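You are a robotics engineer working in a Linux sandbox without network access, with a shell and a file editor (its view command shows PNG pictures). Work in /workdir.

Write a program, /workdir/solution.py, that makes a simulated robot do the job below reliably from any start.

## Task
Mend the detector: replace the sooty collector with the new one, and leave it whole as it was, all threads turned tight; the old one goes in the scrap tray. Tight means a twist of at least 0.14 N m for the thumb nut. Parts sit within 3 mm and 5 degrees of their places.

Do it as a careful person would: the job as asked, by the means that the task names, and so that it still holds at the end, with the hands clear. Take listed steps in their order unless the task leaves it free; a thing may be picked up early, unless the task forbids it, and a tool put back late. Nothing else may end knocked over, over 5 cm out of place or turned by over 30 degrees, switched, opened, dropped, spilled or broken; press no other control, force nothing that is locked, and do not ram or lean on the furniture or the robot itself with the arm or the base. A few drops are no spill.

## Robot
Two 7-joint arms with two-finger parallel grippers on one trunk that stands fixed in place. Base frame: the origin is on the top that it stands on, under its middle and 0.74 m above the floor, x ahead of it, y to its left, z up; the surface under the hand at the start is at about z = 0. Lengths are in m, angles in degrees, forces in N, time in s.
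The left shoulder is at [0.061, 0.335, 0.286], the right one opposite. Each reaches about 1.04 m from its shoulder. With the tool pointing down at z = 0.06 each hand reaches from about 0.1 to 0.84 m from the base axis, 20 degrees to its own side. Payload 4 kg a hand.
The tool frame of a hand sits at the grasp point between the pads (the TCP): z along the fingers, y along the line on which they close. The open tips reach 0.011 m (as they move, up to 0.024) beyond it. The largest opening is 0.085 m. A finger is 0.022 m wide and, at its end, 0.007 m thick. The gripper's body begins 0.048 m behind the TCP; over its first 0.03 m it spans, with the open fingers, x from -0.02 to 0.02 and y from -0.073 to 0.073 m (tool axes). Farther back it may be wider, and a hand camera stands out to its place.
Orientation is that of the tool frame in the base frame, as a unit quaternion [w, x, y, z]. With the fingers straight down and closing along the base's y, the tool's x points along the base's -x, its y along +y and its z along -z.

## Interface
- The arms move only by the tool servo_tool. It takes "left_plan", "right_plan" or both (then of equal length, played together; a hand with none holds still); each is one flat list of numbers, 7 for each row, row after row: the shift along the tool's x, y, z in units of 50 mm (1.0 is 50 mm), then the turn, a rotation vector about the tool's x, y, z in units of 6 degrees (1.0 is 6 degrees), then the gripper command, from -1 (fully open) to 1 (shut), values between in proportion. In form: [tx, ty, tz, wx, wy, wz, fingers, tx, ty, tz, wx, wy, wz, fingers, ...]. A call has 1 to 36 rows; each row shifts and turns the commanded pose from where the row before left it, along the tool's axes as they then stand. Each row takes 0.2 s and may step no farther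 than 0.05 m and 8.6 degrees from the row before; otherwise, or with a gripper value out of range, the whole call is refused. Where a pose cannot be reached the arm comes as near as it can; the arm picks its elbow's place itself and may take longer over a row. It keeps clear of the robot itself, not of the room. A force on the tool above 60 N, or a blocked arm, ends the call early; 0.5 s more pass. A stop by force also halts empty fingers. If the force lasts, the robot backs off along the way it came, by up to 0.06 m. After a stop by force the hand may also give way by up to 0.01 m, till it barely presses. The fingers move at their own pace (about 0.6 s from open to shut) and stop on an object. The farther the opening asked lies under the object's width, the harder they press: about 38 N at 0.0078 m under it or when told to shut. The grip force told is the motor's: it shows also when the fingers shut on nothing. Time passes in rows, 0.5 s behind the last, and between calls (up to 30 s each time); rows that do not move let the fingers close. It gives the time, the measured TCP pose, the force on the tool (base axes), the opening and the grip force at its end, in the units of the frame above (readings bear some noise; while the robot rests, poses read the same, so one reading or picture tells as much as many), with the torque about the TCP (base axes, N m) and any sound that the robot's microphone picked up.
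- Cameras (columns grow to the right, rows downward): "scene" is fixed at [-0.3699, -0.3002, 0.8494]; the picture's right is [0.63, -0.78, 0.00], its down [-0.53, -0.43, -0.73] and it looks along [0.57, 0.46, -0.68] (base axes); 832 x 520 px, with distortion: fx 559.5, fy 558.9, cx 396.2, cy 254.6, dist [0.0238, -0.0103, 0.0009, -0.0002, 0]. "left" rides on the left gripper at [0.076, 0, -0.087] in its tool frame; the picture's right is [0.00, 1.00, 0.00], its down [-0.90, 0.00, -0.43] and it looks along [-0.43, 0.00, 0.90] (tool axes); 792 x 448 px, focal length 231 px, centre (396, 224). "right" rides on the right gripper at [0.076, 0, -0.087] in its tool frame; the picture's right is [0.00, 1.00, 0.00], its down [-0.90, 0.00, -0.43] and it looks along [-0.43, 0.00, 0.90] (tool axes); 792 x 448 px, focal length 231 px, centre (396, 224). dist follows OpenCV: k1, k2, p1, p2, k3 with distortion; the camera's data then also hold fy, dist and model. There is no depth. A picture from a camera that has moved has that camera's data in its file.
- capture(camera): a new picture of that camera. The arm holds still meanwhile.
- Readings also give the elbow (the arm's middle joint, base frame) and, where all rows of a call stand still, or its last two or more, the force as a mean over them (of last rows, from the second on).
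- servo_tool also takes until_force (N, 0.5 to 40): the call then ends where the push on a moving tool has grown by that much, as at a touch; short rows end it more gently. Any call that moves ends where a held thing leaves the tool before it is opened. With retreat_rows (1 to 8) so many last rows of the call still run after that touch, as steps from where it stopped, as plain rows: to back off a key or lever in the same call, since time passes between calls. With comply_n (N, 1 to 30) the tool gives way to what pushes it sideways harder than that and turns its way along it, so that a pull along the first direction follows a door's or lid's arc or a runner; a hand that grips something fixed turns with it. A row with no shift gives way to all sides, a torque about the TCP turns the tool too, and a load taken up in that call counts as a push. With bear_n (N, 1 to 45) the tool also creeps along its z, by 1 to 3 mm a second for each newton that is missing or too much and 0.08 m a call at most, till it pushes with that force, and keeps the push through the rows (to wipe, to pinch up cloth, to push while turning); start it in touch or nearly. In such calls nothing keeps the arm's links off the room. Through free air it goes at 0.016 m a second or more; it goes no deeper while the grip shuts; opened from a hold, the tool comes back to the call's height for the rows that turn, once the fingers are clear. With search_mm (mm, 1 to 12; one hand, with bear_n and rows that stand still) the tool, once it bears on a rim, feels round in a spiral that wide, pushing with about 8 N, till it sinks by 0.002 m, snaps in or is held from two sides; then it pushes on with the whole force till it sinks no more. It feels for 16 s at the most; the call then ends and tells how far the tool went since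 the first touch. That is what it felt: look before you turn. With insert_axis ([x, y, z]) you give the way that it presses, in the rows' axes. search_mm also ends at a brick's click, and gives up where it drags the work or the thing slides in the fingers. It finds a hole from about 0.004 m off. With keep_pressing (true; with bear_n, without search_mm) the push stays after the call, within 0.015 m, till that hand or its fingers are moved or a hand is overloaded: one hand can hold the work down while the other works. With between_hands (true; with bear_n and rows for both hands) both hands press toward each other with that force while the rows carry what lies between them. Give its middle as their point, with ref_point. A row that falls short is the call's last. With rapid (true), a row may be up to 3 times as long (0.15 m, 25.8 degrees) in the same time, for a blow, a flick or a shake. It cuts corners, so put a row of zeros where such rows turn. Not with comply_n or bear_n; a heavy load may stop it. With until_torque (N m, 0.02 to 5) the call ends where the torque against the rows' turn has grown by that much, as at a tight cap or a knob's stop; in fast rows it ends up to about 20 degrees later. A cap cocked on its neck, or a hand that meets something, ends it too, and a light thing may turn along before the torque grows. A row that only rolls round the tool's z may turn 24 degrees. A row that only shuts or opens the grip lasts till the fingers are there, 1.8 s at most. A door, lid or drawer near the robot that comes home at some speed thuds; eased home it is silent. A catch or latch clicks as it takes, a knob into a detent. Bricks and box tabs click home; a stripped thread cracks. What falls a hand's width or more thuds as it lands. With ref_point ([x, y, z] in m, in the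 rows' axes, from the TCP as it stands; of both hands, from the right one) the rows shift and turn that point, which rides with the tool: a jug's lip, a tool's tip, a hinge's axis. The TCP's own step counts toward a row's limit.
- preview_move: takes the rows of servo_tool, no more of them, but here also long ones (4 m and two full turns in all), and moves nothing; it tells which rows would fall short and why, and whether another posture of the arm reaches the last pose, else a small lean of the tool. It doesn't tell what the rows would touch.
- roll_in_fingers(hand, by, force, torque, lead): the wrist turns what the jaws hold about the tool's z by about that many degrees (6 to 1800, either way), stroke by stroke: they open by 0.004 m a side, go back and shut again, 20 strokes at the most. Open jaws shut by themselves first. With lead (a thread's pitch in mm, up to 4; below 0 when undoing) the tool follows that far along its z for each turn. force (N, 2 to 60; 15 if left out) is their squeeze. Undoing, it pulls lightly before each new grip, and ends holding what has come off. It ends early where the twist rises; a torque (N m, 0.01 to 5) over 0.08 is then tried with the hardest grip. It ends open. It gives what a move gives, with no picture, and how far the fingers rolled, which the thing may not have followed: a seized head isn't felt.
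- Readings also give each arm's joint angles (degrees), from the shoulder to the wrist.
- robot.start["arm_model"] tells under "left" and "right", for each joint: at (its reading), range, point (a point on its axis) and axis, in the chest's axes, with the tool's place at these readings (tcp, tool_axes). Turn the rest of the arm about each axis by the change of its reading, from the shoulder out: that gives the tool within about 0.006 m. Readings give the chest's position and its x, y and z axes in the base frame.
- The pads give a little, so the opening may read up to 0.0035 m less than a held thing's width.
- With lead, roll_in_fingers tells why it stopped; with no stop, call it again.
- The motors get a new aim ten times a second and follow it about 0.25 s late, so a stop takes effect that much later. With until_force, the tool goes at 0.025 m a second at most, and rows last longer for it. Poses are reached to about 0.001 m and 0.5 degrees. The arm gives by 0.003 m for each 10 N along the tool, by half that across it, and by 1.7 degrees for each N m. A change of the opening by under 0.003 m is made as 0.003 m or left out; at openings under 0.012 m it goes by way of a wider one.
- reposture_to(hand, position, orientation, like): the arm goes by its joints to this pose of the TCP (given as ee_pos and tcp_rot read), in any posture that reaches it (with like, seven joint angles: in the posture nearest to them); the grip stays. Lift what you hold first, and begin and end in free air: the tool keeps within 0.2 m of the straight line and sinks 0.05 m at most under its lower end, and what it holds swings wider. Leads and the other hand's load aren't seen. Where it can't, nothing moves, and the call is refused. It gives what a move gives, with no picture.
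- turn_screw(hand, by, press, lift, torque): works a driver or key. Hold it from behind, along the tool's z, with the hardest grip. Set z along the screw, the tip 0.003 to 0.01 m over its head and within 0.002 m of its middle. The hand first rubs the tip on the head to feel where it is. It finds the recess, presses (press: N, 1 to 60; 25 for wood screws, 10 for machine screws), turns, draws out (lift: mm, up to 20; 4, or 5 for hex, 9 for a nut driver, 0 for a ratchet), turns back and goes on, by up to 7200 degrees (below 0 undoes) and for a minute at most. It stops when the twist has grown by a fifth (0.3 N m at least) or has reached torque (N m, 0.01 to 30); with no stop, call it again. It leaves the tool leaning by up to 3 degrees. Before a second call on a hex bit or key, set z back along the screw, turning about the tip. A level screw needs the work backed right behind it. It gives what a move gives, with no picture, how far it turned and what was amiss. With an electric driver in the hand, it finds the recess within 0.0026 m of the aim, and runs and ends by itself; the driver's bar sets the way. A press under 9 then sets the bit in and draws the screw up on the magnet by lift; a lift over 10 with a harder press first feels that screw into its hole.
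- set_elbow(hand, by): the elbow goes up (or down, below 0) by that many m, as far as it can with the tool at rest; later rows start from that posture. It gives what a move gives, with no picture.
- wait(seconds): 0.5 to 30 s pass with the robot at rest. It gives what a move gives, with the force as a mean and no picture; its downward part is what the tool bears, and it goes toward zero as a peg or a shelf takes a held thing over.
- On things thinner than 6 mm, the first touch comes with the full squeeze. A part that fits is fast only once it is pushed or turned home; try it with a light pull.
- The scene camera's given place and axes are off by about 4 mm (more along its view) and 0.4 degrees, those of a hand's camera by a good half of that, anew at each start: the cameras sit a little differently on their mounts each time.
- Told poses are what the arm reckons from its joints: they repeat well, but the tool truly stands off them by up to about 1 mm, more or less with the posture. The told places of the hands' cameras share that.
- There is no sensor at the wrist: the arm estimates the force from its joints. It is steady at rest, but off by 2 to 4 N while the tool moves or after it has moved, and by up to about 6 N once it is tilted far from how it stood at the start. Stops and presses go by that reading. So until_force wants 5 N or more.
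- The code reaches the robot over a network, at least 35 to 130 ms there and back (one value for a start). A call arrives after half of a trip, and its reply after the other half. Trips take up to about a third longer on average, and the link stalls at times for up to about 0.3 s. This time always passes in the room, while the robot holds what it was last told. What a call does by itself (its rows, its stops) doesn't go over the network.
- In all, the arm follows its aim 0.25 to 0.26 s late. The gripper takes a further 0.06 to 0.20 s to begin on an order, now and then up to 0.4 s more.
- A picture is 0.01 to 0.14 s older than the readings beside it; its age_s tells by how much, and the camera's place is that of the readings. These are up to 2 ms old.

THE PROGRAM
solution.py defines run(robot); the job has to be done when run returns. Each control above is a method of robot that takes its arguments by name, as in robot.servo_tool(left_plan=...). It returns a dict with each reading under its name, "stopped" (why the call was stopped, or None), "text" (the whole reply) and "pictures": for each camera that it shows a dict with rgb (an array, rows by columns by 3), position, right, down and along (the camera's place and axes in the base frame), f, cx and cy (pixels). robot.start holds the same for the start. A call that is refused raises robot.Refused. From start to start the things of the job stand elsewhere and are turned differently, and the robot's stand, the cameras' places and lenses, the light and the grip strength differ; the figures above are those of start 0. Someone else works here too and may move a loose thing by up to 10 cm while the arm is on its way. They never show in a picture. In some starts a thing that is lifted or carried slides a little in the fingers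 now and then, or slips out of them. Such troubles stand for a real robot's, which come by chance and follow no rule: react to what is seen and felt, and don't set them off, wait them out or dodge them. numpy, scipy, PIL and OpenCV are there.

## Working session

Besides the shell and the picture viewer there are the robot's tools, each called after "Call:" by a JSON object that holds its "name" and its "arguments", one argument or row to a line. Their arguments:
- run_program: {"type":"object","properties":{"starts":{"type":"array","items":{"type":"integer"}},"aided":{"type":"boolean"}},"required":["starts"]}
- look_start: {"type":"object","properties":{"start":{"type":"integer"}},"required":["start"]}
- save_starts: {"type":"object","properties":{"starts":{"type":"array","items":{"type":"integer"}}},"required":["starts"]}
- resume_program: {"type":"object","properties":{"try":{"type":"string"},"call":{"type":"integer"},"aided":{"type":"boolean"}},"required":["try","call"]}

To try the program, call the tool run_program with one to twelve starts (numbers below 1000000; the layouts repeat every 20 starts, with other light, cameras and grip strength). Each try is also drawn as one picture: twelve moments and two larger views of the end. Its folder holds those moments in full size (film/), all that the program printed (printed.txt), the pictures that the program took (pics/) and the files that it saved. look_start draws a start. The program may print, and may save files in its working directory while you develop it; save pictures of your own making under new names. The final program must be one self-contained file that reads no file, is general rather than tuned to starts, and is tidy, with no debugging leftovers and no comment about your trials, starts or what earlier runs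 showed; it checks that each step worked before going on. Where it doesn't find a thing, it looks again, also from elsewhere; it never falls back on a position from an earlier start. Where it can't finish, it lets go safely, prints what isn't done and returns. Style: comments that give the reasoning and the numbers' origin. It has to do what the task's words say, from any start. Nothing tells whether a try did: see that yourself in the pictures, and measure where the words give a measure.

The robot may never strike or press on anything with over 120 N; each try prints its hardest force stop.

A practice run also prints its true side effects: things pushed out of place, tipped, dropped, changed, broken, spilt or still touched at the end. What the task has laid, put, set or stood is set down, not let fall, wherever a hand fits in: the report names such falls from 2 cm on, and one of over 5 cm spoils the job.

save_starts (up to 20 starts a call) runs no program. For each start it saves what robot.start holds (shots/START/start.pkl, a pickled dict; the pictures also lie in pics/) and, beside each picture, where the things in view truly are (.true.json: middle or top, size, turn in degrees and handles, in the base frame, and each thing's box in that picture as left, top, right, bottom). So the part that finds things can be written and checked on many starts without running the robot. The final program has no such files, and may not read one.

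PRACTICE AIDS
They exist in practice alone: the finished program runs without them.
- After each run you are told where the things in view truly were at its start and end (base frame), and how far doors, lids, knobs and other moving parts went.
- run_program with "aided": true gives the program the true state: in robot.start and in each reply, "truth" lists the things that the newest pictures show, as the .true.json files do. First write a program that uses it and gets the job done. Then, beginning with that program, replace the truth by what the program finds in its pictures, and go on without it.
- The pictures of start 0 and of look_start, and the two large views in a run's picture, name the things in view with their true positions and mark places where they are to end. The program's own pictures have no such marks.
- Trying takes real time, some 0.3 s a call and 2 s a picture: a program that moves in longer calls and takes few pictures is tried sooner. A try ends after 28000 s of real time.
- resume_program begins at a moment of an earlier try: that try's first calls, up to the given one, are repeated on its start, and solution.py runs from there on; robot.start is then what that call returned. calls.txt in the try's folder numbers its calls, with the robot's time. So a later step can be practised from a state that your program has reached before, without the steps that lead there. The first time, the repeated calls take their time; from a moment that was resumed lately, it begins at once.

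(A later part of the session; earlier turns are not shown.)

```bash
cd /workdir; cat src/f_grasp.py; sed -n 1,330p src/g_job.py
```

```text
# ------------------------------------------------------------------------------------------------
# Ways to hold a part. One that has fallen over is stood up by taking it with the hand leaning one
# way and setting it down with the hand leaning the other; one on its head takes two such turns.
# ------------------------------------------------------------------------------------------------

LEANS = np.arange(-48, 67, 6.0)     # beyond these the camera, or the wrist, would meet the table
PLAY = 0.009                        # between a part and each open finger; ample for one seen from near


class Option(NamedTuple):
    """A pose that the hand might go to."""
    cost: float
    pose: np.ndarray
    gap: float = 0.0       # the opening that has to fit in there, if not the present one
    tilt: float = 0.0      # for a grasp: the tilt at which the part is then to be set down
    rough: bool = False    # for a grasp: only good for moving the part to free table


def gap_for(kind, tilt=0.0):
    return (2 * kind.radius if tilt else kind.width) + 2 * PLAY


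@lru_cache(maxsize=None)
def hold(kind, tilt, lean, goal):
    """The deepest hold that keeps the tips off the table both now and with the part turned to the
    tilt `goal`: the TCP from the part's foot, in the hand's yaw, and the length that the pads cover."""

    def lowest_tcp(part_tilt, pitch):
        below, above = kind.span(part_tilt)
        tips = 0.0015 - below if part_tilt % 180 else above - kind.reach
        return tips + TIPS * np.cos(np.radians(pitch)) + PAD * abs(np.sin(np.radians(pitch)))

    axes, axis = turn(0, 180 + lean), turn(0, tilt)[:, 2]
    if goal == tilt:
        # With no turn to make, the pads are centred on the stretch that they may hold.
        middle = kind.reach / 2 if abs(tilt) == 180 else kind.height - kind.reach / 2
        direction, value = axes[:, 0], axes[:, 0] @ axis * middle
    else:
        # A part that is only laid on its side may drop the last 0.003, which makes the hold deeper.
        direction, value = turn(0, goal - tilt)[2], lowest_tcp(goal, lean + goal - tilt) - 0.003 * (goal != 0)
    tcp = np.linalg.solve([UP, (0, 1, 0), direction], [lowest_tcp(tilt, lean), 0, value])
    held = (np.outer(np.arange(*kind.sections[-1][1:], 0.0005), axis) - tcp) @ axes
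    return tcp, 0.0005 * np.sum((np.abs(held[:, 0]) < PAD) & (held[:, 2] < TIPS))


def grasps(kind, place, pitch):
    """The ways to take a part. Best is one that has it upright with the hand at `pitch` and, on the
    table, at the part's own yaw, as the hand then retraces the poses in which it brought it there."""
    options = []
    if place[4] not in kind.tilts:
        return options
    for sense in (1, -1) if place[4] else (1,):
        tilt = sense * place[4]
        if place[4] % 180:
            turned = yaws(place[3] + 90 * (1 - sense), 360)
        else:
            turned = yaws(place[3], 180 if kind.length else 15)
        for lean, goal in product(LEANS, [sense * lower for lower in kind.tilts if lower < place[4] - 35] + [tilt]):
            put = lean + goal - tilt
            if LEANS[0] <= put <= LEANS[-1]:
                tcp, covered = hold(kind, tilt, lean, goal)
                if tilt:
                    # Each further turn or move costs 10; a short hold is a weak one.
                    cost = 10 * (goal != 0) + 10 * (goal == tilt) + max(abs(lean), abs(put)) / 30
                    cost += 0.02 / max(covered, 0.001)
                else:
                    cost = abs(lean - pitch) / 10 + 3 * (lean != pitch)
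                options += [Option(cost + 0.7 * (place[2] < TRAY_RIM and abs(wrap(yaw - place[3])) > 1),
                                   np.r_[place[:3] + turn(yaw) @ tcp, yaw, lean], gap_for(kind, tilt), goal)
                            for yaw in turned if covered > 0.0045]
    return options


def rough_grasps(part):
    """Ways to get hold of a part that is cornered or leans on something: from any side, and if need
    be by one end, with little play, or with only the tips of the pads or their edges."""
    kind, place, surface, spot = part.kind, part.place, part.surface, part.spot
    top, lying = part.top, place[4] % 180 != 0 or kind is PLATE
    middle = raised(spot, (spot[2] + top) / 2 if lying else top - 0.007)
    slides = (0, -0.025, 0.025, -0.05, 0.05) if kind.length else (0, -0.012, 0.012) if top > 0.024 and lying else [0]
    options = []
    for yaw, slide in product(yaws(place[3]), slides):
        aim = middle + slide * heading(place[3])
        width = 2 * np.abs((surface[surface[:, 2] > aim[2] - 0.012] - aim) @ heading(yaw + 90)).max()
        # The jaws turn a part that they meet askew, which takes room; along or across it stays put.
        askew = abs(np.sin(np.radians(2 * (yaw - place[3])))) * (lying or kind is EDGEWISE)
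        for lean, depth, aside, play in product(LEANS[::2], (0.010, 0.003), (0.0, -0.007, 0.007), (PLAY, 0.004)):
            cos, sin, _ = heading(lean)
            # How far the tips pass the aim, with their lower corner 0.0015 over what the part rests on.
            past = min(depth, (aim[2] - spot[2] - 0.0015 - PAD * abs(sin) + aside * sin) / cos)
            if past > 0.002 and width + 2 * play < WIDEST:
                cost = 3 * askew + 60 * abs(slide) + 4 * (aside != 0) + 2 * (play != PLAY)
                cost += 0.012 / past + abs(lean) / 30
                pose = np.r_[aim + turn(yaw, 180 + lean) @ (aside, 0, past - TIPS), yaw, lean]
                options.append(Option(cost, pose, round(width + 2 * play, 3), place[4], rough=True))
    return options


def touches(part):
    """Ways to set the lower edge of the shut fingertips on top of a part; on the plate, between its holes."""
    slides = (-0.03, 0.03, -0.058, 0.058) if part.kind.length else [0.0]
    options = []
    for slide, yaw, lean in product(slides, yaws(0, 30), LEANS[::2]):
        tip = turn(yaw, 180 + lean) @ (-PAD * np.sign(lean), 0, TIPS)
        point = raised(part.spot, part.top) + slide * heading(part.place[3])
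        options.append(Option(abs(lean) / 15 + 40 * abs(slide), np.r_[point - tip, yaw, lean]))
    return options


@dataclass
class Load:
    """A part in the hand."""
    part: Part
    foot: np.ndarray       # the middle of its foot in the hand's frame
    yaw: float             # its yaw less the hand's
    pitch: float           # the hand's pitch at which it stands upright
    tilt: float = 0.0      # at which it is to be set down
    exact: bool = False    # measured on the table and taken straight from above, so fit to be put in
    edgewise: bool = False     # the plate on its edge; `foot` is then where it will lie once tipped over

    def place(self, pose):
        return np.r_[pose[:3] + orientation(pose) @ self.foot, pose[3] + self.yaw, pose[4] - self.pitch]

    def pose(self, spot, yaw):
        """The hand's pose, at this yaw, in which the part rests on a spot."""
        pose = np.r_[self.part.kind.resting(np.array(spot), yaw, self.tilt)[:4], self.pitch + self.tilt]
        pose[:3] -= orientation(pose) @ self.foot
        return pose

    def released(self, pose):
        """Its place once it is let go in this pose."""
        kind, yaw = self.part.kind, pose[3] + (self.yaw if self.tilt == 0 else 180 * (self.tilt < 0))
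        return kind.resting(kind.spot(self.place(pose)), yaw, kind.settled(self.tilt))

    def points(self, slide=0.0):
        """Its surface in the hand's frame, and again slid down the fingers."""
        points = part_points(self.part.kind) @ turn(0, 180 + self.pitch) + self.foot
        return np.vstack([points, points + slide * UP])


# ------------------------------------------------------------------------------------------------
# The job.
# ------------------------------------------------------------------------------------------------

SURVEY = np.array([0.18, 0.0, 0.33, 0.0, 0.0])   # sees the table between the arms, from over the leaflet
LOOKOUTS = [(0.2, 0.0)] + [(x, side * y) for x, y in ((0.2, 0.16), (0.08, 0.12), (0.34, 0.16), (0.28, 0.38))
                           for side in (1, -1)]
DETOURS = ((0.06, 0), (0, 0.05), (0, -0.05), (0.13, 0), (0.2, 0))     # to get round the post or an arm's foot
HOVER = 0.05             # above a grasp: the tips clear the part, and the camera sees it from near
WEAK, STRONG = 0.26, 0.42     # scores of a single picture: clutter often has the first, seldom the second
SEEN = 0.34              # the score from near that is good enough to go by
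THREAD = 2200.0          # degrees from tight to off: a good six turns
TIGHT = 0.3              # N m; twice the 0.14 asked for, as the wrist's estimate errs by up to 0.15
EASE = 150.0             # degrees by which one nut alone tips the plate; it is backed off so far till the other is on
NUT_GAP = NUT.width + 0.009     # the opening with which the fingers go back for another stroke


class Job:
    def __init__(self, robot):
        self.robot = robot
        # The arm that starts over the middle of the table does the work.
        self.side, self.idle = sorted(("left", "right"), key=lambda side: abs(robot.start[side + "_ee_pos"][1]))
        self.hand = Hand(robot, self.side)
        self.bench = self.load = self.came_from = None
        self.bumps = 0

    # -- Getting about -----------------------------------------------------------------------------

    def clearance(self, *without):
        return Clearance(self.bench, (*without, self.load and self.load.part))

    def route(self, goal, clearance, beyond):
        """Corners of a way to the goal: up, level (if need be with a bend) and down again, no
        higher than it takes to pass everything by 0.01. The arm must also reach the poses `beyond`."""
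        hand, points = self.hand, hand_points(self.hand.opening)
        if self.load:
            # A load may slide down till its top is at the fingertips.
            points = np.vstack([points, self.load.points(slide=self.load.part.kind.reach)])
        middle = (hand.pose + goal) / 2
        detours = [[]] + [[middle + [x, y, 0, 0, 0]] for x, y in DETOURS]
        # Next to either end the way can't be roomier than that end is.
        ends = min(clearance.of(points, hand.pose), clearance.of(points, goal), 0.01)
        low, asked = max(hand.pose[2], goal[2]), 0
        heights = np.arange(low, max(low, SURVEY[2]) + 0.04, 0.02)
        # High up only the robot itself is near, and of that it keeps clear by its own model as well.
        for z, margin in [(z, 0.01) for z in heights] + [(z, 0.002) for z in heights if z > 0.2]:
            for detour in detours:
                corners = [raised(pose, z) for pose in (hand.pose, *detour, goal)]
                level = [p for a, b in zip(corners, corners[1:]) for p in between(a, b, 0.012, 8.0)]
                # Nor may it lead the wrist close by the shoulder.
                nearest = min(hand.stretch(corners[0]), hand.stretch(corners[-1]), 0.29) - 0.005
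                if all(clearance.of(points, p) >= (margin if 1 < i < len(level) - 2 else min(ends, margin))
                       and hand.stretch(p) > nearest for i, p in enumerate(level)):
                    if hand.can_follow([*corners, goal, *beyond]):
                        return [*corners, goal]
                    asked += 1
                    overhead = [raised(p, SURVEY[2]) for p in corners]
                    if asked == 4 or (asked == 1 and not hand.can_follow([*overhead, goal, *beyond])):
                        return None
        return None

    def approach(self, options, lift, without=(), sequel=lambda pose: []):
        """Go to `lift` above the best of the options and return it; None if there is no way to any.
        `sequel` gives the poses that the arm has to reach after one, or None if that is a dead end."""
        hand, near, way = self.hand, self.clearance(*without), self.clearance()
        load = self.load.points() if self.load else np.empty((0, 3))
        ranked, ruled_out, tries = [], np.empty((0, 5)), 0
        for option in options:
            pose = option.pose
            if hand.may_reach(pose):
                points = np.vstack([hand_points(option.gap or hand.opening), load])
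                low, high = (near.of(points, raised(pose, pose[2] + dz)) for dz in (0.002, lift))
                # The fingers feel their way down, so for a cornered part they may try without a margin.
                if high > 0 and (low > 0 or low == 0 and option.rough):
                    effort = hand.strain(pose) + abs(pose[3] - hand.pose[3]) / (200 if self.load else 400)
                    ranked.append((option.cost + Clearance.COSTS[min(low, high)] + effort, option))
        for _, option in sorted(ranked, key=itemgetter(0)):
            pose = option.pose
            # What is next to a pose that failed will hardly do better.
            if tries < 60 and not (np.abs(ruled_out - pose) < (0.015, 0.015, 0.015, 14, 10)).all(axis=1).any():
                ruled_out = np.vstack([ruled_out, pose])
                later = sequel(pose)
                if later is not None:
                    tries += 1
                    # A pose from which the hand couldn't rise again, as under the other arm, is a trap.
                    beyond = [pose, raised(pose, max(pose[2], 0.18)), *later]
                    if self.travel(self.route(raised(pose, pose[2] + lift), way, beyond)):
                        return option
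        return self.approach(options, lift, without, sequel) if tries and self.leave_corner() else None

    def travel(self, corners):
        """Follow a route, if there is one; True if the hand got to its end."""
        if not corners:
            return False
        self.came_from = self.hand.pose
        try:
            self.hand.move(*corners)
        except Failure:
            # The elbow isn't on the map. Other ways are tried, but not at any price.
            self.bumps += 1
            if self.bumps > 3:
                raise
            return False
        return self.hand.is_over(corners[-1])

    def leave_corner(self):
        """Get out into the open: over the middle of the table or, if the hand can't rise where it is,
        back to where it came from. True if it moved; it does so only once between two goals."""
        hand, back, self.came_from = self.hand, self.came_from, None
        if back is None:
            return False
        goals = [raised(back, hand.pose[2])]
        if hand.can_follow([raised(hand.pose, SURVEY[2])]):
            goals = [np.array([*LOOKOUTS[0], 0.2, hand.pose[3] + turned, 0.0]) for turned in (0, -45, 45)]
        for goal in goals:
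            corners = self.route(goal, self.clearance(), [])
            if corners:
                hand.move(*corners[:-1])
                return True
        return False

    def look_at(self, point, distance, count=1, part=None):
        """Pictures of a point from different sides, with the TCP at this distance or as near as there
        is room; if they are to show a part, from sides on which nothing is in the way."""
        poses, costs = [], []
        for farther, pitch, yaw in product((0, 0.03, 0.06, 0.1), (0, -15, 15, -30, 30), yaws(0, 30)):
            # The point is kept 0.025 to the camera's side of the fingers, so that they don't hide it.
            poses.append(np.r_[point - turn(yaw, 180 + pitch) @ (0.025, 0, distance + farther), yaw, pitch])
            costs.append(20 * farther + abs(pitch) / 20)
        costs = np.add(costs, 6 * self.bench.concealed(part, poses) if part else 0)
        options, views = [Option(*entry) for entry in zip(costs, poses)], []
        while len(views) < count and self.approach(options, 0.0):
            options = [option for option in options if abs(wrap(option.pose[3] - self.hand.pose[3])) > 80]
            views.append(self.hand.look())
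        return views

    # -- Finding things ----------------------------------------------------------------------------

    def fold_idle_arm(self):
        """Swing the idle arm to its side, with the upper arm leaning outward instead of over the table."""
        outward = 1 if self.idle == "left" else -1
        with suppress(self.robot.Refused):      # where it stands it only leaves the other less room
            self.robot.reposture_to(hand=self.idle, position=[0.25, 0.68 * outward, 0.42], orientation=[0, 0, 1, 0],
                                    like=[-105, 36, -90, 75, 37, 104, -155])

    def find_detector(self):
        """Look over the table for the blue plate; returns the picture."""
        hand, patch = self.hand, Patch((0.15, 0), 0.45, 0.003)
        for shift in ((0, 0), (0.1, 0), (0, 0.1), (0, -0.1)):
            corners = [raised(hand.pose, max(hand.pose[2], SURVEY[2])), SURVEY + [*shift, 0, 0, 0]]
            if hand.can_follow(corners):
                hand.move(*corners)
                view = hand.look()
                # A whole plate scores about 0.6, as the nuts and the chimney cover the rest.
                blue = tinted(view, patch, PLATE.seat + PLATE.height, "brass", -1)
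                score, centre, yaw = find_rectangle(blue, patch, PLATE.size)
                if score > 0.45:
                    self.bench = Bench(centre, yaw)
                    return view
        raise Failure("could not find the detector")

    def find_tray(self, views):
        """Look for the red tray, first in the given pictures, then from other places."""
        patch = Patch((0.15, 0), 0.45, 0.003)
        for lookout in (None, *LOOKOUTS):
            for view in self.look_at(np.r_[lookout, 0], 0.28) if lookout else views:
                # Whole it scores over 0.9, half hidden by the fingers about 0.7.
                score, centre, yaw = find_rectangle(tinted(view, patch, TRAY_RIM, "red", 1), patch, TRAY_SIZE)
                if score > 0.62:
                    self.bench.tray = (centre, yaw)
                    return
        raise Failure("could not find the scrap tray")

    def measure_detector(self):
        """Calibrate the camera on the detector and put its parts on the map; returns the pictures."""
        hand, bench, views = self.hand, self.bench, []
        for height in (0.16, 0.18):
            # Four yaws over 225 degrees, about the middle of the wrist's range.
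            here = np.array([*bench.centre, height, hand.pose[3], 0.0])
            middle = here[3] - hand.wrist_turn(here)
            for turned in np.copysign(1, here[3] - middle) * np.array([140.0, 65.0, -10.0, -85.0]):
                if self.approach([Option(abs(d) / 20 + dz * 50, np.r_[here[:2], height + dz, middle + turned + d, 0])
                                  for d in (0, -20, 20, -40, 40) for dz in (0, 0.02, 0.04)], 0.0):
                    views.append(hand.look())
            if len(views) >= 3:
                (first, second, _), agree = calibrate(views, bench.centre, bench.yaw)
                if agree > 0.55:
                    bench.centre = (first + second) / 2
                    bench.yaw = float(np.degrees(np.arctan2(*(second - first)[::-1])))
                    bench.find_pipes(views)
                    return views
        raise Failure("could not make out the nuts and the chimney")

    def survey(self):
        self.fold_idle_arm()
        top = self.find_detector()
        bench = self.bench
        kinds = {"first thumb nut": NUT, "second thumb nut": NUT, "clamp plate": PLATE, "chimney": CHIMNEY,
                 "insulator ring": RING, "sooty collector": SOOTY}
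        bench.parts = [Part(kind, name, np.zeros(5)) for name, kind in kinds.items()]
        *self.nuts, self.plate, self.chimney, self.ring, self.old = bench.parts

        def draw_map():
            for part, point in zip(bench.parts, bench.studs + [bench.centre] * 4):
                self.seat(part, point)
            self.find_tray([top])
            bench.map_table(top)

        draw_map()
        views = self.measure_detector()
        draw_map()          # again, now with the camera's true mount
        self.new = Part(COLLECTOR, "new collector", np.array([*LOOKOUTS[0], 0.0, 0.0, 0.0]), seated=False)
        self.search(self.new, [top, *views])
        bench.parts.append(self.new)
        bench.map_table(top)

    def seat(self, part, point):
        part.place, part.seated = np.array([*point[:2], part.kind.seat, self.bench.yaw, 0.0]), True

    def sight(self, part, views, spots):
        """Update a part's place from near pictures; False if it is on none of these spots."""
        if not views or not len(spots):
            return False
        (score, place, kind), = locate(views, part.kind, spots)
        if score < SEEN:
            return False
        if place[4] % 180 == 0:
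            place[3] = part.place[3] + wrap(place[3] - part.place[3], 180) * (kind.length > 0)
        if place[4] == 0:
            fitted, agree = fit(views[-1:], kind, place)
            place = fitted if agree > 0.3 else place
        part.kind, part.place = kind, place
        return True

    def leads(self, part, views):
        """The (score, place) at which each of these pictures, taken alone, seems to show the part."""
        found = []
        for view in views:
            spots = self.bench.worth_matching(part, view)
            for score, place, _ in locate([view], part.kind, spots, count=4) if len(spots) else []:
                # Clutter matches a lying part more easily than an upright one, and is densest on the detector.
                found.append((score - 0.03 * (place[4] != 0) - 0.06 * (part.kind.spot(place)[2] > TRAY_RIM), place))
        return found

    def confirm(self, part, lead):
        """Look at a lead from two sides. Returns whether the part is there, and the pictures."""
        bench, kind = self.bench, part.kind
        part.place = lead
        views = self.look_at(part.spot, part.top - part.spot[2] + 0.06, 2, part)
        if not self.sight(part, views, bench.footings(part, part.spot, 0.025, 0.001)):
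            return False, views
        for seat in bench.seats(part):
            if apart(seat, part.place) < 0.004 and abs(part.place[2] - kind.seat) < (0.008 if kind is NUT else 0.004):
                self.seat(part, seat)
        return True, views

    def search(self, part, views=()):
        """Find a part that isn't where it was. Strong leads are followed at once, weak ones after
        the whole table has been looked over."""
        bench, lookouts = self.bench, [part.place[:2], *LOOKOUTS]
        part.seated = False
        # What is lost over its seat has most likely dropped back onto it.
        leads = [(0.5, np.array([*seat, bench.height_under(part, seat), 0, 0])) for seat in bench.seats(part)
                 if not views and apart(seat, part.place) < 0.015]

        def worth(lead):
            """A place loses credit each time that it is tried, till the part has been gripped."""
            return lead[0] - 0.12 * sum(apart(lead[1], place) < 0.015 for place in part.tried)

        for _ in range(len(lookouts) + 12):
            leads = sorted((lead for lead in leads + self.leads(part, views) if worth(lead) > WEAK), key=worth)
            if lookouts and not (leads and worth(leads[-1]) > STRONG):
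                views = self.look_at(np.r_[lookouts.pop(0), 0], 0.22)
            elif leads:
                best = leads[-1][1]
                part.tried.append(best)
                leads = [lead for lead in leads if apart(lead[1], best) >= 0.015]
                found, views = self.confirm(part, best)
                if found:
                    return
            else:
                break
        raise Failure(f"could not find the {part.name}")

    # -- Taking and setting down -------------------------------------------------------------------

    def hover(self, part, options, blocked):
        """Go above the best of these grasps, or else above a rough one. Sides from which the camera
        couldn't see the part count against a grasp, as do the poses at which the fingers were `blocked`."""
        bench = self.bench
        # The parts of the stack sit so close together that the map can't tell them apart.
        on_stack = part.seated or any(apart(part.place, seat) < 0.01 for seat in bench.seats(part))
        without = [part] + [p for p in bench.parts if p.seated and on_stack]

        def attempt(grasps):
            concealed = bench.concealed(part, [raised(o.pose, o.pose[2] + HOVER) for o in grasps])
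            repeats = [sum(abs(wrap(o.pose[3] - pose[3], 180)) < 25 for pose in blocked) for o in grasps]
            extras = 3 * concealed * (not part.seated) + 8 * np.array(repeats)
            return self.approach([o._replace(cost=o.cost + extra) for o, extra in zip(grasps, extras)], HOVER, without)

        self.hand.set_opening(gap_for(part.kind, part.place[4]))
        option = attempt(options) if part.seated or len(blocked) < 2 else None
        if not option and not part.seated:
            option = attempt(rough_grasps(part))
        if not option:
            raise Cornered(f"found no clear way to the {part.name}")
        self.hand.set_opening(option.gap)
        return option

    def reach_for(self, part, choose):
        """Bring the open fingers down around a part in one of the ways that `choose` gives for its
        place. Returns that option and whether the part was measured well."""
        hand, bench, settled, blocked = self.hand, self.bench, False, []
        for _ in range(9):
            kind, planned = part.kind, part.place
            option = self.hover(part, choose(planned), blocked)
            above, pose = hand.look(), option.pose
            moved = [p for p in bench.parts if p is not part and bench.misses(p, above)]
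            if moved:
                self.search(moved[0])
                continue
            if not (part.seated or settled):
                seen = self.sight(part, [above], Patch(part.spot, 0.025, 0.001).spots(part.spot[2]))
                turned = wrap(part.place[3] - planned[3])
                if not seen or part.kind is not kind or part.place[4] != planned[4] or abs(turned) > 45:
                    # One picture may miss it or mistake how it lies; two from different sides settle it.
                    settled = self.confirm(part, part.place)[0]
                    if not settled:
                        raise Lost
```

```bash
cd /workdir; sed -n 331,760p src/g_job.py
```

```text
                    continue
                if apart(part.place, planned) > 0.006 or abs(turned) > 12:
                    continue
                pose = np.r_[part.place[:3] + turn(turned) @ (pose - planned)[:3], pose[3] + turned, pose[4]]
            hand.move(raised(pose, pose[2] + HOVER - 0.012))
            # The tips may graze the table 0.002 early; anything higher is in the way.
            hand.feel(pose[2], force=10, step=0.005, over=pose)
            if hand.pose[2] > pose[2] + 0.003 or not hand.is_over(pose):
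                blocked, settled = blocked + [pose], False
            elif part.seated or part.place[4] or option.rough:
                return option._replace(pose=pose), False
            else:
                # A second look, as it may have been moved meanwhile; the two give its height too.
                beside = hand.look()
                if not vanished(beside, kind, part.place):
                    place, agree = fit([above, beside], kind, part.place)
                    exact = agree > 0.35 and apart(place, part.place) < 0.003 and abs(place[2]) < 0.006
                    part.place = place if exact else part.place
                    return option._replace(pose=pose), exact
            hand.move(raised(pose, pose[2] + HOVER))
        raise Cornered(f"could not get the fingers around the {part.name}")

    def grip(self, part, option, measured):
        hand, kind, place = self.hand, part.kind, part.place
        hand.set_opening(None)
        if kind.length:
            # The jaws tell for certain whether the plate lies flat.
            part.kind, kind = PLATE, min(PLATE, EDGEWISE, key=lambda way: abs(way.width - hand.opening))
        widths = [2 * radius for radius, _, _ in kind.sections] if place[4] else [kind.width]
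        least, most = (0.008, option.gap) if option.rough else (min(widths) - 0.0025, max(widths) + 0.0025)
        if not least < hand.opening < most:
            self.back_off(kind)
            raise Lost
        hand.read(self.robot.wait(seconds=0.5))
        if option.rough and place[4]:
            # The jaws turn it the shorter way into line with them, about its middle.
            place = kind.resting(part.spot, place[3] + wrap(option.pose[3] - place[3], 180), place[4])
        if part.seated:
            part.seat_yaw = place[3] = option.pose[3]
        foot = orientation(hand.pose).T @ (place[:3] - hand.pose[:3])
        foot[1] = 0.0       # the jaws centre it
        if place[4]:
            # Its tilt counts as below 0 if its top points the other way than the hand's yaw.
            sense = 1 if abs(wrap(place[3] - hand.pose[3])) < 90 else -1
            sense = np.sign(option.tilt) if place[4] == 180 else sense
            self.load = Load(part, foot, 0.0, hand.pose[4] - sense * place[4], sense * abs(option.tilt))
        elif kind is EDGEWISE:
            fallen = (0, kind.radius + kind.height / 2, 0) - place[2] * UP @ orientation(hand.pose)
            self.load = Load(part, foot + fallen, 0.0, hand.pose[4], edgewise=True)
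        else:
            self.load = Load(part, foot, place[3] - option.pose[3], hand.pose[4], 0.0, measured and not option.pose[4])
        hand.holding = True

    def back_off(self, kind):
        self.hand.set_opening(max(self.hand.opening, kind.width) + 2 * PLAY)
        self.load = None
        self.hand.move(raised(self.hand.pose, self.hand.pose[2] + HOVER))

    def take(self, part, pitch):
        """Grip a part and draw it straight up till it is clear, even should it slide in the fingers."""
        hand = self.hand
        if sum(apart(place, part.place) < 0.015 for place in part.tried) >= 3 and not part.seated:
            raise Cornered(f"the {part.name} keeps slipping from the jaws where it is")
        if part.kind is NUT and part.seated:
            self.unscrew(part)
        else:
            self.grip(part, *self.reach_for(part, lambda place: grasps(part.kind, place, pitch)))
        foot, part.seated = self.load.place(hand.pose)[2], False
        rise = max(self.bench.height_under(part, part.spot) - foot, 0) + part.kind.reach + 0.005
        if hand.feel(hand.pose[2] + rise, force=20, step=0.005):
            self.back_off(part.kind)
            raise Lost
        part.tried = []

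    def drag(self, part):
        """Press the shut fingertips on a cornered part and slide it to where it can be gripped."""
        hand, kind, surface = self.hand, part.kind, part.surface
        clearance, heights = self.clearance(part), self.bench.heights((part,))
        resting = kind.resting(part.spot, part.place[3], kind.settled(part.place[4]))
        later = [o for o in grasps(kind, resting, 0.0) if o.pose[4] % 24 == 0 and hand.may_reach(o.pose)]

        def overlap(shift):
            return np.sum(self.bench.patch.lookup(heights, surface + shift[:3]) > surface[:, 2])

        def ease(shift):
            """The room for a grasp after this shift; of two that are as good the shorter wins."""
            margins = [clearance.of(hand_points(o.gap), o.pose + shift) for o in later]
            return np.mean(np.maximum(margins, 0)) + max(margins) - 0.02 * np.linalg.norm(shift)

        def slide(shift, pose):
            way = between(raised(pose, pose[2] + 0.002), raised(pose + shift, pose[2] + 0.002), 0.01, 1)
            return [pose + shift] if all(clearance.of(hand_points(0.0), p) > 0 for p in way) else None

        shifts = [np.r_[length * heading(way), 0, 0] for length in (0.025, 0.05, 0.075) for way in range(0, 360, 30)]
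        # The map is drawn a little large, so the part may seem to overlap something from the start.
        shifts = [s for s in shifts if max(overlap(share * s) for share in (0.25, 0.5, 0.75, 1)) <= overlap(0 * s)]
        hand.set_opening(0.0)
        for shift in sorted(shifts, key=ease, reverse=True)[:5] if later else []:
            option = self.approach(touches(part), HOVER, (part,), partial(slide, shift))
            if option:
                hand.feel(part.spot[2] + TIPS + 0.002, over=option.pose)
                # Aiming 0.003 lower than the touch presses with about 10 N.
                pressed = raised(option.pose, hand.pose[2] - 0.003)
                hand.play(hand.rows_through([pressed, *between(pressed, pressed + shift, 0.005, 1)]), until_force=30)
                hand.move(raised(hand.pose, hand.pose[2] + HOVER))
                part.place, part.tried = resting + shift, []
                return
        raise Failure(f"the {part.name} lies where the hand can't get at it")

    def set_down(self, pose):
        """Lower the load from above a pose till it stands, and let go."""
        hand, load = self.hand, self.load
        level = load.part.kind.spot(load.place(pose))[2]
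        hand.feel(pose[2] - 0.015, step=0.004, over=pose)
        released = load.released(hand.pose)
        load.part.place = raised(released, level + load.part.kind.span(released[4])[0])
        if load.edgewise:
            # One finger pushes its top 0.016 aside, twice what it takes, and it falls in under the other.
            hand.set_opening(gap_for(EDGEWISE))
            high = raised(hand.pose, EDGEWISE.height - EDGEWISE.reach + TIPS)
            hand.move(high, high + np.r_[(PLAY + 0.016) * heading(high[3] + 90), 0, 0])
        self.back_off(load.part.kind)

    def park(self, pitch=0.0):
        """Set the load on a free piece of table from which it can be taken on."""
        hand, load, bench, kind = self.hand, self.load, self.bench, self.load.part.kind
        room, spots, options = bench.room(load.part), bench.patch.xy[::8, ::8].reshape(-1, 2), []
        length = kind.length - kind.width if kind is PLATE else kind.height * (load.tilt % 180 != 0)
        if abs(load.tilt) == load.part.place[4]:
            load.part.awkward.append(load.part.spot)
        for spot in load.part.awkward:
            spots = spots[np.linalg.norm(spots - spot[:2], axis=1) > 0.05]
        gap, clearance = max(gap_for(kind, load.tilt), hand.opening + 2 * PLAY), self.clearance()
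        for yaw in yaws(0, 30):
            spine = np.outer((-0.5, 0, 0.5), length * heading(yaw)[:2])
            spare = bench.patch.lookup(room, spots[:, None] + spine).min(axis=1) - kind.radius - 0.005
            # Near the detector, but each mm of room around the part is worth 3 mm of way. As the room
            # ends at least 0.013 short of any other thing, a spot that lacks 0.012 is the last resort.
            costs = np.linalg.norm(spots - bench.centre, axis=1) - 3 * np.minimum(spare, 0.025) + 2 * (spare <= 0)
            options += [Option(10 * cost, load.pose((*spot, 0.0), yaw), gap)
                        for cost, spot in zip(costs[spare > -0.012], spots[spare > -0.012])]

        def next_grasp(pose):
            """The way to an easy grasp there that turns the part further or lets it be delivered."""
            place = load.released(pose)
            for o in sorted(grasps(kind, place, pitch), key=lambda o: o.cost + abs(o.pose[3] - pose[3]) / 400):
                useful = abs(o.tilt) < place[4] if place[4] else o.pose[4] == pitch
                if useful and hand.may_reach(o.pose) and hand.strain(o.pose) < 1:
                    if clearance.of(hand_points(o.gap), raised(o.pose, o.pose[2] + 0.002)) >= 0.01:
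                        return [raised(o.pose, 0.18), o.pose]
            return None

        lift, as_wanted = kind.reach + 0.008, load.tilt == 0 and abs(load.pitch - pitch) < 1.5
        option = not as_wanted and self.approach(options, lift, sequel=next_grasp) or self.approach(options, lift)
        if not option:
            raise Failure(f"found no place to set down the {load.part.name}")
        self.set_down(option.pose)

    def carry(self, part, deliver=None, pitch=0.0):
        """Take a part and hand it to `deliver`, or else stand it on the table. If it gets lost it is
        searched for; if it can't be delivered the way it is held, it is set down and taken afresh."""
        for _ in range(12):
            try:
                if not self.load:
                    self.take(part, pitch)
                upright = self.load.tilt == 0
                if deliver and deliver():
                    return
                self.park(pitch)
                if upright and not deliver:
                    return
            except Cornered:
                if part.seated:
                    raise
                self.drag(part)
                self.search(part)
            except Lost:
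                if self.load and self.hand.grips():      # it has only shifted between the fingers
                    self.load.exact = False
                    continue
                if self.load:
                    part.place, self.load = self.load.place(self.hand.pose), None
                self.search(part)
        raise Failure(f"could not keep hold of the {part.name}")

    # -- The scrap tray ----------------------------------------------------------------------------

    def tray_options(self, load, gap):
        centre, yaw = self.bench.tray
        spots = [(x, y) for x in (-0.025, 0, 0.025) for y in (-0.012, 0, 0.012)]
        return [Option(20 * np.hypot(*spot), load.pose((*(centre + turn(yaw)[:2, :2] @ spot), TRAY_FLOOR), turned), gap)
                for spot in spots for turned in yaws(0, 30)]

    def pitch_for_tray(self):
        """The least lean of the fingers on the old collector at which the arm can reach the tray."""
        clearance, points = self.clearance(), hand_points(gap_for(SOOTY))
        for pitch in sorted(LEANS, key=abs):
            foot = -hold(SOOTY, 0.0, pitch, 0.0)[0] @ turn(0, 180 + pitch)
            poses = [option.pose for option in self.tray_options(Load(self.old, foot, 0.0, pitch), 0.0)]
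            good = [self.hand.may_reach(p) and clearance.of(points, raised(p, p[2] + 0.01)) >= 0.007 for p in poses]
            if sum(good) >= 6:
                return pitch
        raise Failure("the scrap tray is out of reach")

    def set_in_tray(self):
        for _ in range(4):
            before = self.bench.tray[0]
            option = self.approach(self.tray_options(self.load, self.hand.opening + 2 * PLAY), 0.07)
            if not option:
                return False
            self.find_tray([self.hand.look()])
            if apart(self.bench.tray[0], before) < 0.01:
                self.set_down(option.pose)
                return True
        return False

    def scrapped(self):
        """Look whether the old collector is in the tray."""
        views = self.look_at(self.old.spot, 0.16, part=self.old)
        self.find_tray(views)
        if not self.sight(self.old, views, Patch(self.old.spot, 0.02, 0.001).spots(TRAY_FLOOR)):
            self.search(self.old)
        return self.bench.patch.lookup(self.bench.in_tray(), self.old.spot)

    def scrap(self):
        """See to it that the old collector is in the tray."""
        for _ in range(4):
            if not self.old.seated and self.scrapped():
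                return
            self.carry(self.old, self.set_in_tray, self.pitch_for_tray())
        raise Failure("the sooty collector does not stay in the tray")

    # -- Fitting -----------------------------------------------------------------------------------

    def load_stray(self, lowest):
        """How far the load shows from where it is taken to be in the fingers."""
        view = self.hand.look()
        return stray(view, self.load.part.kind, self.load.place(self.hand.pose), lowest)

    def load_is_down(self):
        """Whether the load has come down with the hand, rather than been pushed up in the fingers."""
        if self.load.part is self.ring:
            # Its top then lies in the hand's shadow, but the collector's bright tip shows above it.
            return stray(self.hand.look(), COLLECTOR, self.new.place, 0) < 0.003
        return self.load_stray(0) < 0.002

    def fit_on(self, spot, turned):
        """Lower the load onto a spot of the detector, with the hand at one of these (cost, yaw).
        False if it won't go down or has slid in the fingers; the hand is then above it again."""
        hand, load, bench, kind = self.hand, self.load, self.bench, self.load.part.kind
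        if not load.exact:
            return False
        entry = bench.height_under(load.part, spot)
        lift = kind.reach + 0.004
        options = [Option(cost, load.pose(raised(spot, entry + 0.004), yaw), gap_for(kind)) for cost, yaw in turned]
        option = self.approach(options, lift, [p for p in bench.parts if p.seated])
        if not option:
            raise Failure(f"found no clear way to the detector with the {load.part.name}")
        pose = load.pose(spot, option.pose[3])
        for _ in range(3):
            if self.load_stray(kind.reach) > 0.0015:
                break
            # The joints stick by up to 1 mm, so the aim is corrected twice on the way down.
            for height in (0.004, 0.0):
                hand.move(raised(pose, option.pose[2] + height))
            # A chamfer that guides the part feels like a touch at first, but gives way to twice that.
            for force in (TOUCH + 1, 2 * TOUCH + 2):
                if hand.pose[2] - pose[2] > 0.0015:
                    hand.feel(pose[2] - 0.005, force, step=0.0025, over=pose)
            if hand.pose[2] - pose[2] > 0.0015:
                hand.play([hand.row()] * 2, bear_n=8, search_mm=4)
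            if abs(hand.pose[2] - pose[2]) < 0.0025 and apart(hand.pose, pose) < 0.003 and self.load_is_down():
                return True
            hand.feel(option.pose[2] + lift, force=25, step=0.005)
            hand.move(raised(pose, option.pose[2] + lift))
        return False

    def stack(self, part):
        """Put a part on the detector's axis, if it can be done turned the way it was."""

        def deliver():
            first = part.seat_yaw - self.load.yaw
            turned = [(3 * (abs(wrap(yaw - first)) > 1), yaw) for yaw in yaws(first, 180 if part.kind is PLATE else 15)]
            if not self.fit_on(np.r_[self.bench.centre, part.kind.seat], turned):
                return False
            self.back_off(part.kind)
            self.seat(part, self.bench.centre)
            return True

        self.carry(part, deliver)

    # -- The thumb nuts ----------------------------------------------------------------------------

    def nut_height(self, turned):
        """The TCP's height for the deepest hold on a nut that is so many degrees off tight."""
        return np.interp(turned, (0, THREAD), (NUT.seat, NUT_LOOSE)) + NUT.height - NUT.reach + TIPS

    def sweep(self, stud):
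        """The widest turn, up to 188 degrees, that the hand can make on a stud: its pose on a tight
        nut at the end from which it tightens, and the angle."""
        hand, points = self.hand, hand_points(gap_for(NUT))
        clearance = self.clearance(*[p for p in self.bench.parts if p.seated])
        pose = np.array([*stud[:2], self.nut_height(0), hand.pose[3], 0.0])
        step = STROKE / 2
        poses = [np.r_[pose[:3], pose[3] - hand.wrist_turn(pose) - step * i, 0] for i in range(-13, 14)]
        free = [hand.may_reach(p) and clearance.of(points, p) >= 0.002 for p in poses]
        for count in (16, 12, 8, 6, 4, 2):
            for first in sorted(range(len(poses) - count), key=lambda i: abs(i + count / 2 - 13)):
                start, end = poses[first], poses[first + count]
                way = [raised(hand.pose, 0.25), raised(start, 0.25), start, end, raised(end, 0.25)]
                if all(free[first:first + count + 1]) and hand.can_follow(way):
                    return start, step * count
        raise Failure("there is no room to turn a thumb nut")

    def unscrew(self, nut):
        """Turn a nut off its stud. A light pull before each new grip tells when it is free, so a
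        loose nut is never let go; ends holding it."""
        hand = self.hand
        pose, angle = self.sweep(nut.place)
        pose[3] -= angle
        self.reach_for(nut, lambda _: [Option(0.0, pose, gap_for(NUT))])
        for turned in np.arange(angle, 2 * THREAD, angle):
            hand.twist(-angle)
            if hand.stopped:
                raise Failure(f"the {nut.name} would not turn: {hand.stopped}")
            # A nut that still holds may only make the arm give, by 0.003 for 10 N, without a stop.
            if not hand.feel(pose[2] + 0.006, force=8) and hand.pose[2] > pose[2] + 0.0035:
                self.load = Load(nut, max(pose[2] - NUT_LOOSE, TIPS) * UP, 0.0, 0.0)
                return
            pose[2] = self.nut_height(turned + angle)
            hand.wind_back(pose, NUT_GAP)
        raise Failure(f"the {nut.name} does not come off")

    def turn_nut(self, pose, angle, degrees):
        """Turn the nut between the fingers by so much, in strokes within a sweep, whatever it takes."""
        count = int(np.ceil(abs(degrees) / angle))
        for _ in range(count):
            self.hand.wind_back(pose - [0, 0, 0, angle * (degrees < 0), 0], NUT_GAP)
            self.hand.twist(degrees / count)

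    def tighten(self, nut, pose, angle, ease=0.0):
        """Run the nut between the fingers down till it is tight, and then `ease` degrees back.
        Returns whether it is seen down on the plate."""
        hand, turned, firm = self.hand, 0.0, 0
        # Side loads can feign a rise of the twist, so it has to come early in three strokes running.
        while firm < 3 and turned < 1.5 * THREAD:
            if turned:
                hand.wind_back(pose, NUT_GAP)
            stroke = hand.twist(angle, until_torque=TIGHT)
            turned += max(stroke, 5)
            firm = firm + 1 if hand.stopped and stroke < 70 else 0
        # One more turn leaves no doubt: the pads slip on the knurl well before the thread would suffer.
        self.turn_nut(pose, angle, 360)
        self.turn_nut(pose, angle, -ease)
        hand.wind_back(pose, NUT_GAP)
        down = stray(hand.look(), NUT, nut.place, 0.002) < 0.0022      # off its thread it would stray by 0.004
        self.back_off(NUT)
        return down

    def screw_on(self, nut, stud, ease=0.0):
        def deliver():
            pose, angle = self.sweep(stud)
            if not self.fit_on(np.r_[stud, NUT_LOOSE], [(0, pose[3])]):
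                return False
            self.load = None
            self.seat(nut, stud)
            if not self.tighten(nut, pose, angle, ease):
                raise Lost      # it has missed its thread or jammed on it, so it has to come off again
            return True

        self.carry(nut, deliver)

    def retighten(self, nut):
        pose, angle = self.sweep(nut.place)
        self.reach_for(nut, lambda _: [Option(0.0, pose, gap_for(NUT))])
        if not self.tighten(nut, pose, angle):
            raise Failure(f"the {nut.name} does not come down on the plate")

    # -- From start to end -------------------------------------------------------------------------

    def steps(self):
        return [
            ("finding the parts", self.survey),
            ("taking off the first nut", lambda: self.carry(self.nuts[0])),
            ("taking off the second nut", lambda: self.carry(self.nuts[1])),
            ("taking off the clamp plate", lambda: self.carry(self.plate)),
            ("taking off the chimney", lambda: self.carry(self.chimney)),
            ("taking off the insulator ring", lambda: self.carry(self.ring)),
            ("scrapping the sooty collector", self.scrap),
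            ("fitting the new collector", lambda: self.stack(self.new)),
            ("fitting the insulator ring", lambda: self.stack(self.ring)),
            ("fitting the chimney", lambda: self.stack(self.chimney)),
            ("fitting the clamp plate", lambda: self.stack(self.plate)),
            ("screwing on the first nut", lambda: self.screw_on(self.nuts[0], self.bench.studs[0], EASE)),
            ("screwing on the second nut", lambda: self.screw_on(self.nuts[1], self.bench.studs[1])),
            ("tightening the first nut", lambda: self.retighten(self.nuts[0])),
            ("checking the scrap tray", self.scrap),
        ]

    def withdraw(self):
        """Set down whatever is still in the fingers, on free table or else right below, and rise clear."""
        hand = self.hand
        for put_down in (self.park, lambda: self.set_down(raised(hand.pose, 0.02))):
            if self.load:
                with suppress(Failure, Lost, self.robot.Refused):
                    put_down()
                self.load = self.load if hand.holding else None
        with suppress(Failure, self.robot.Refused):
            hand.set_opening(hand.opening + 2 * PLAY)
            hand.feel(max(hand.pose[2], 0.25), force=20, step=0.02)


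def run(robot):
    job = Job(robot)
    steps = job.steps()
    for number, (name, step) in enumerate(steps):
        try:
            step()
        except Exception as reason:      # whatever went wrong, the hand must still let go safely
            print(f"Stopped while {name}: {str(reason) or 'a part went missing'}.")
            print("Not done:", "; ".join(later for later, _ in steps[number:]) + ".")
            break
    else:
        print("The collector is replaced, both nuts are tight and the old collector is in the tray.")
    job.withdraw()
```

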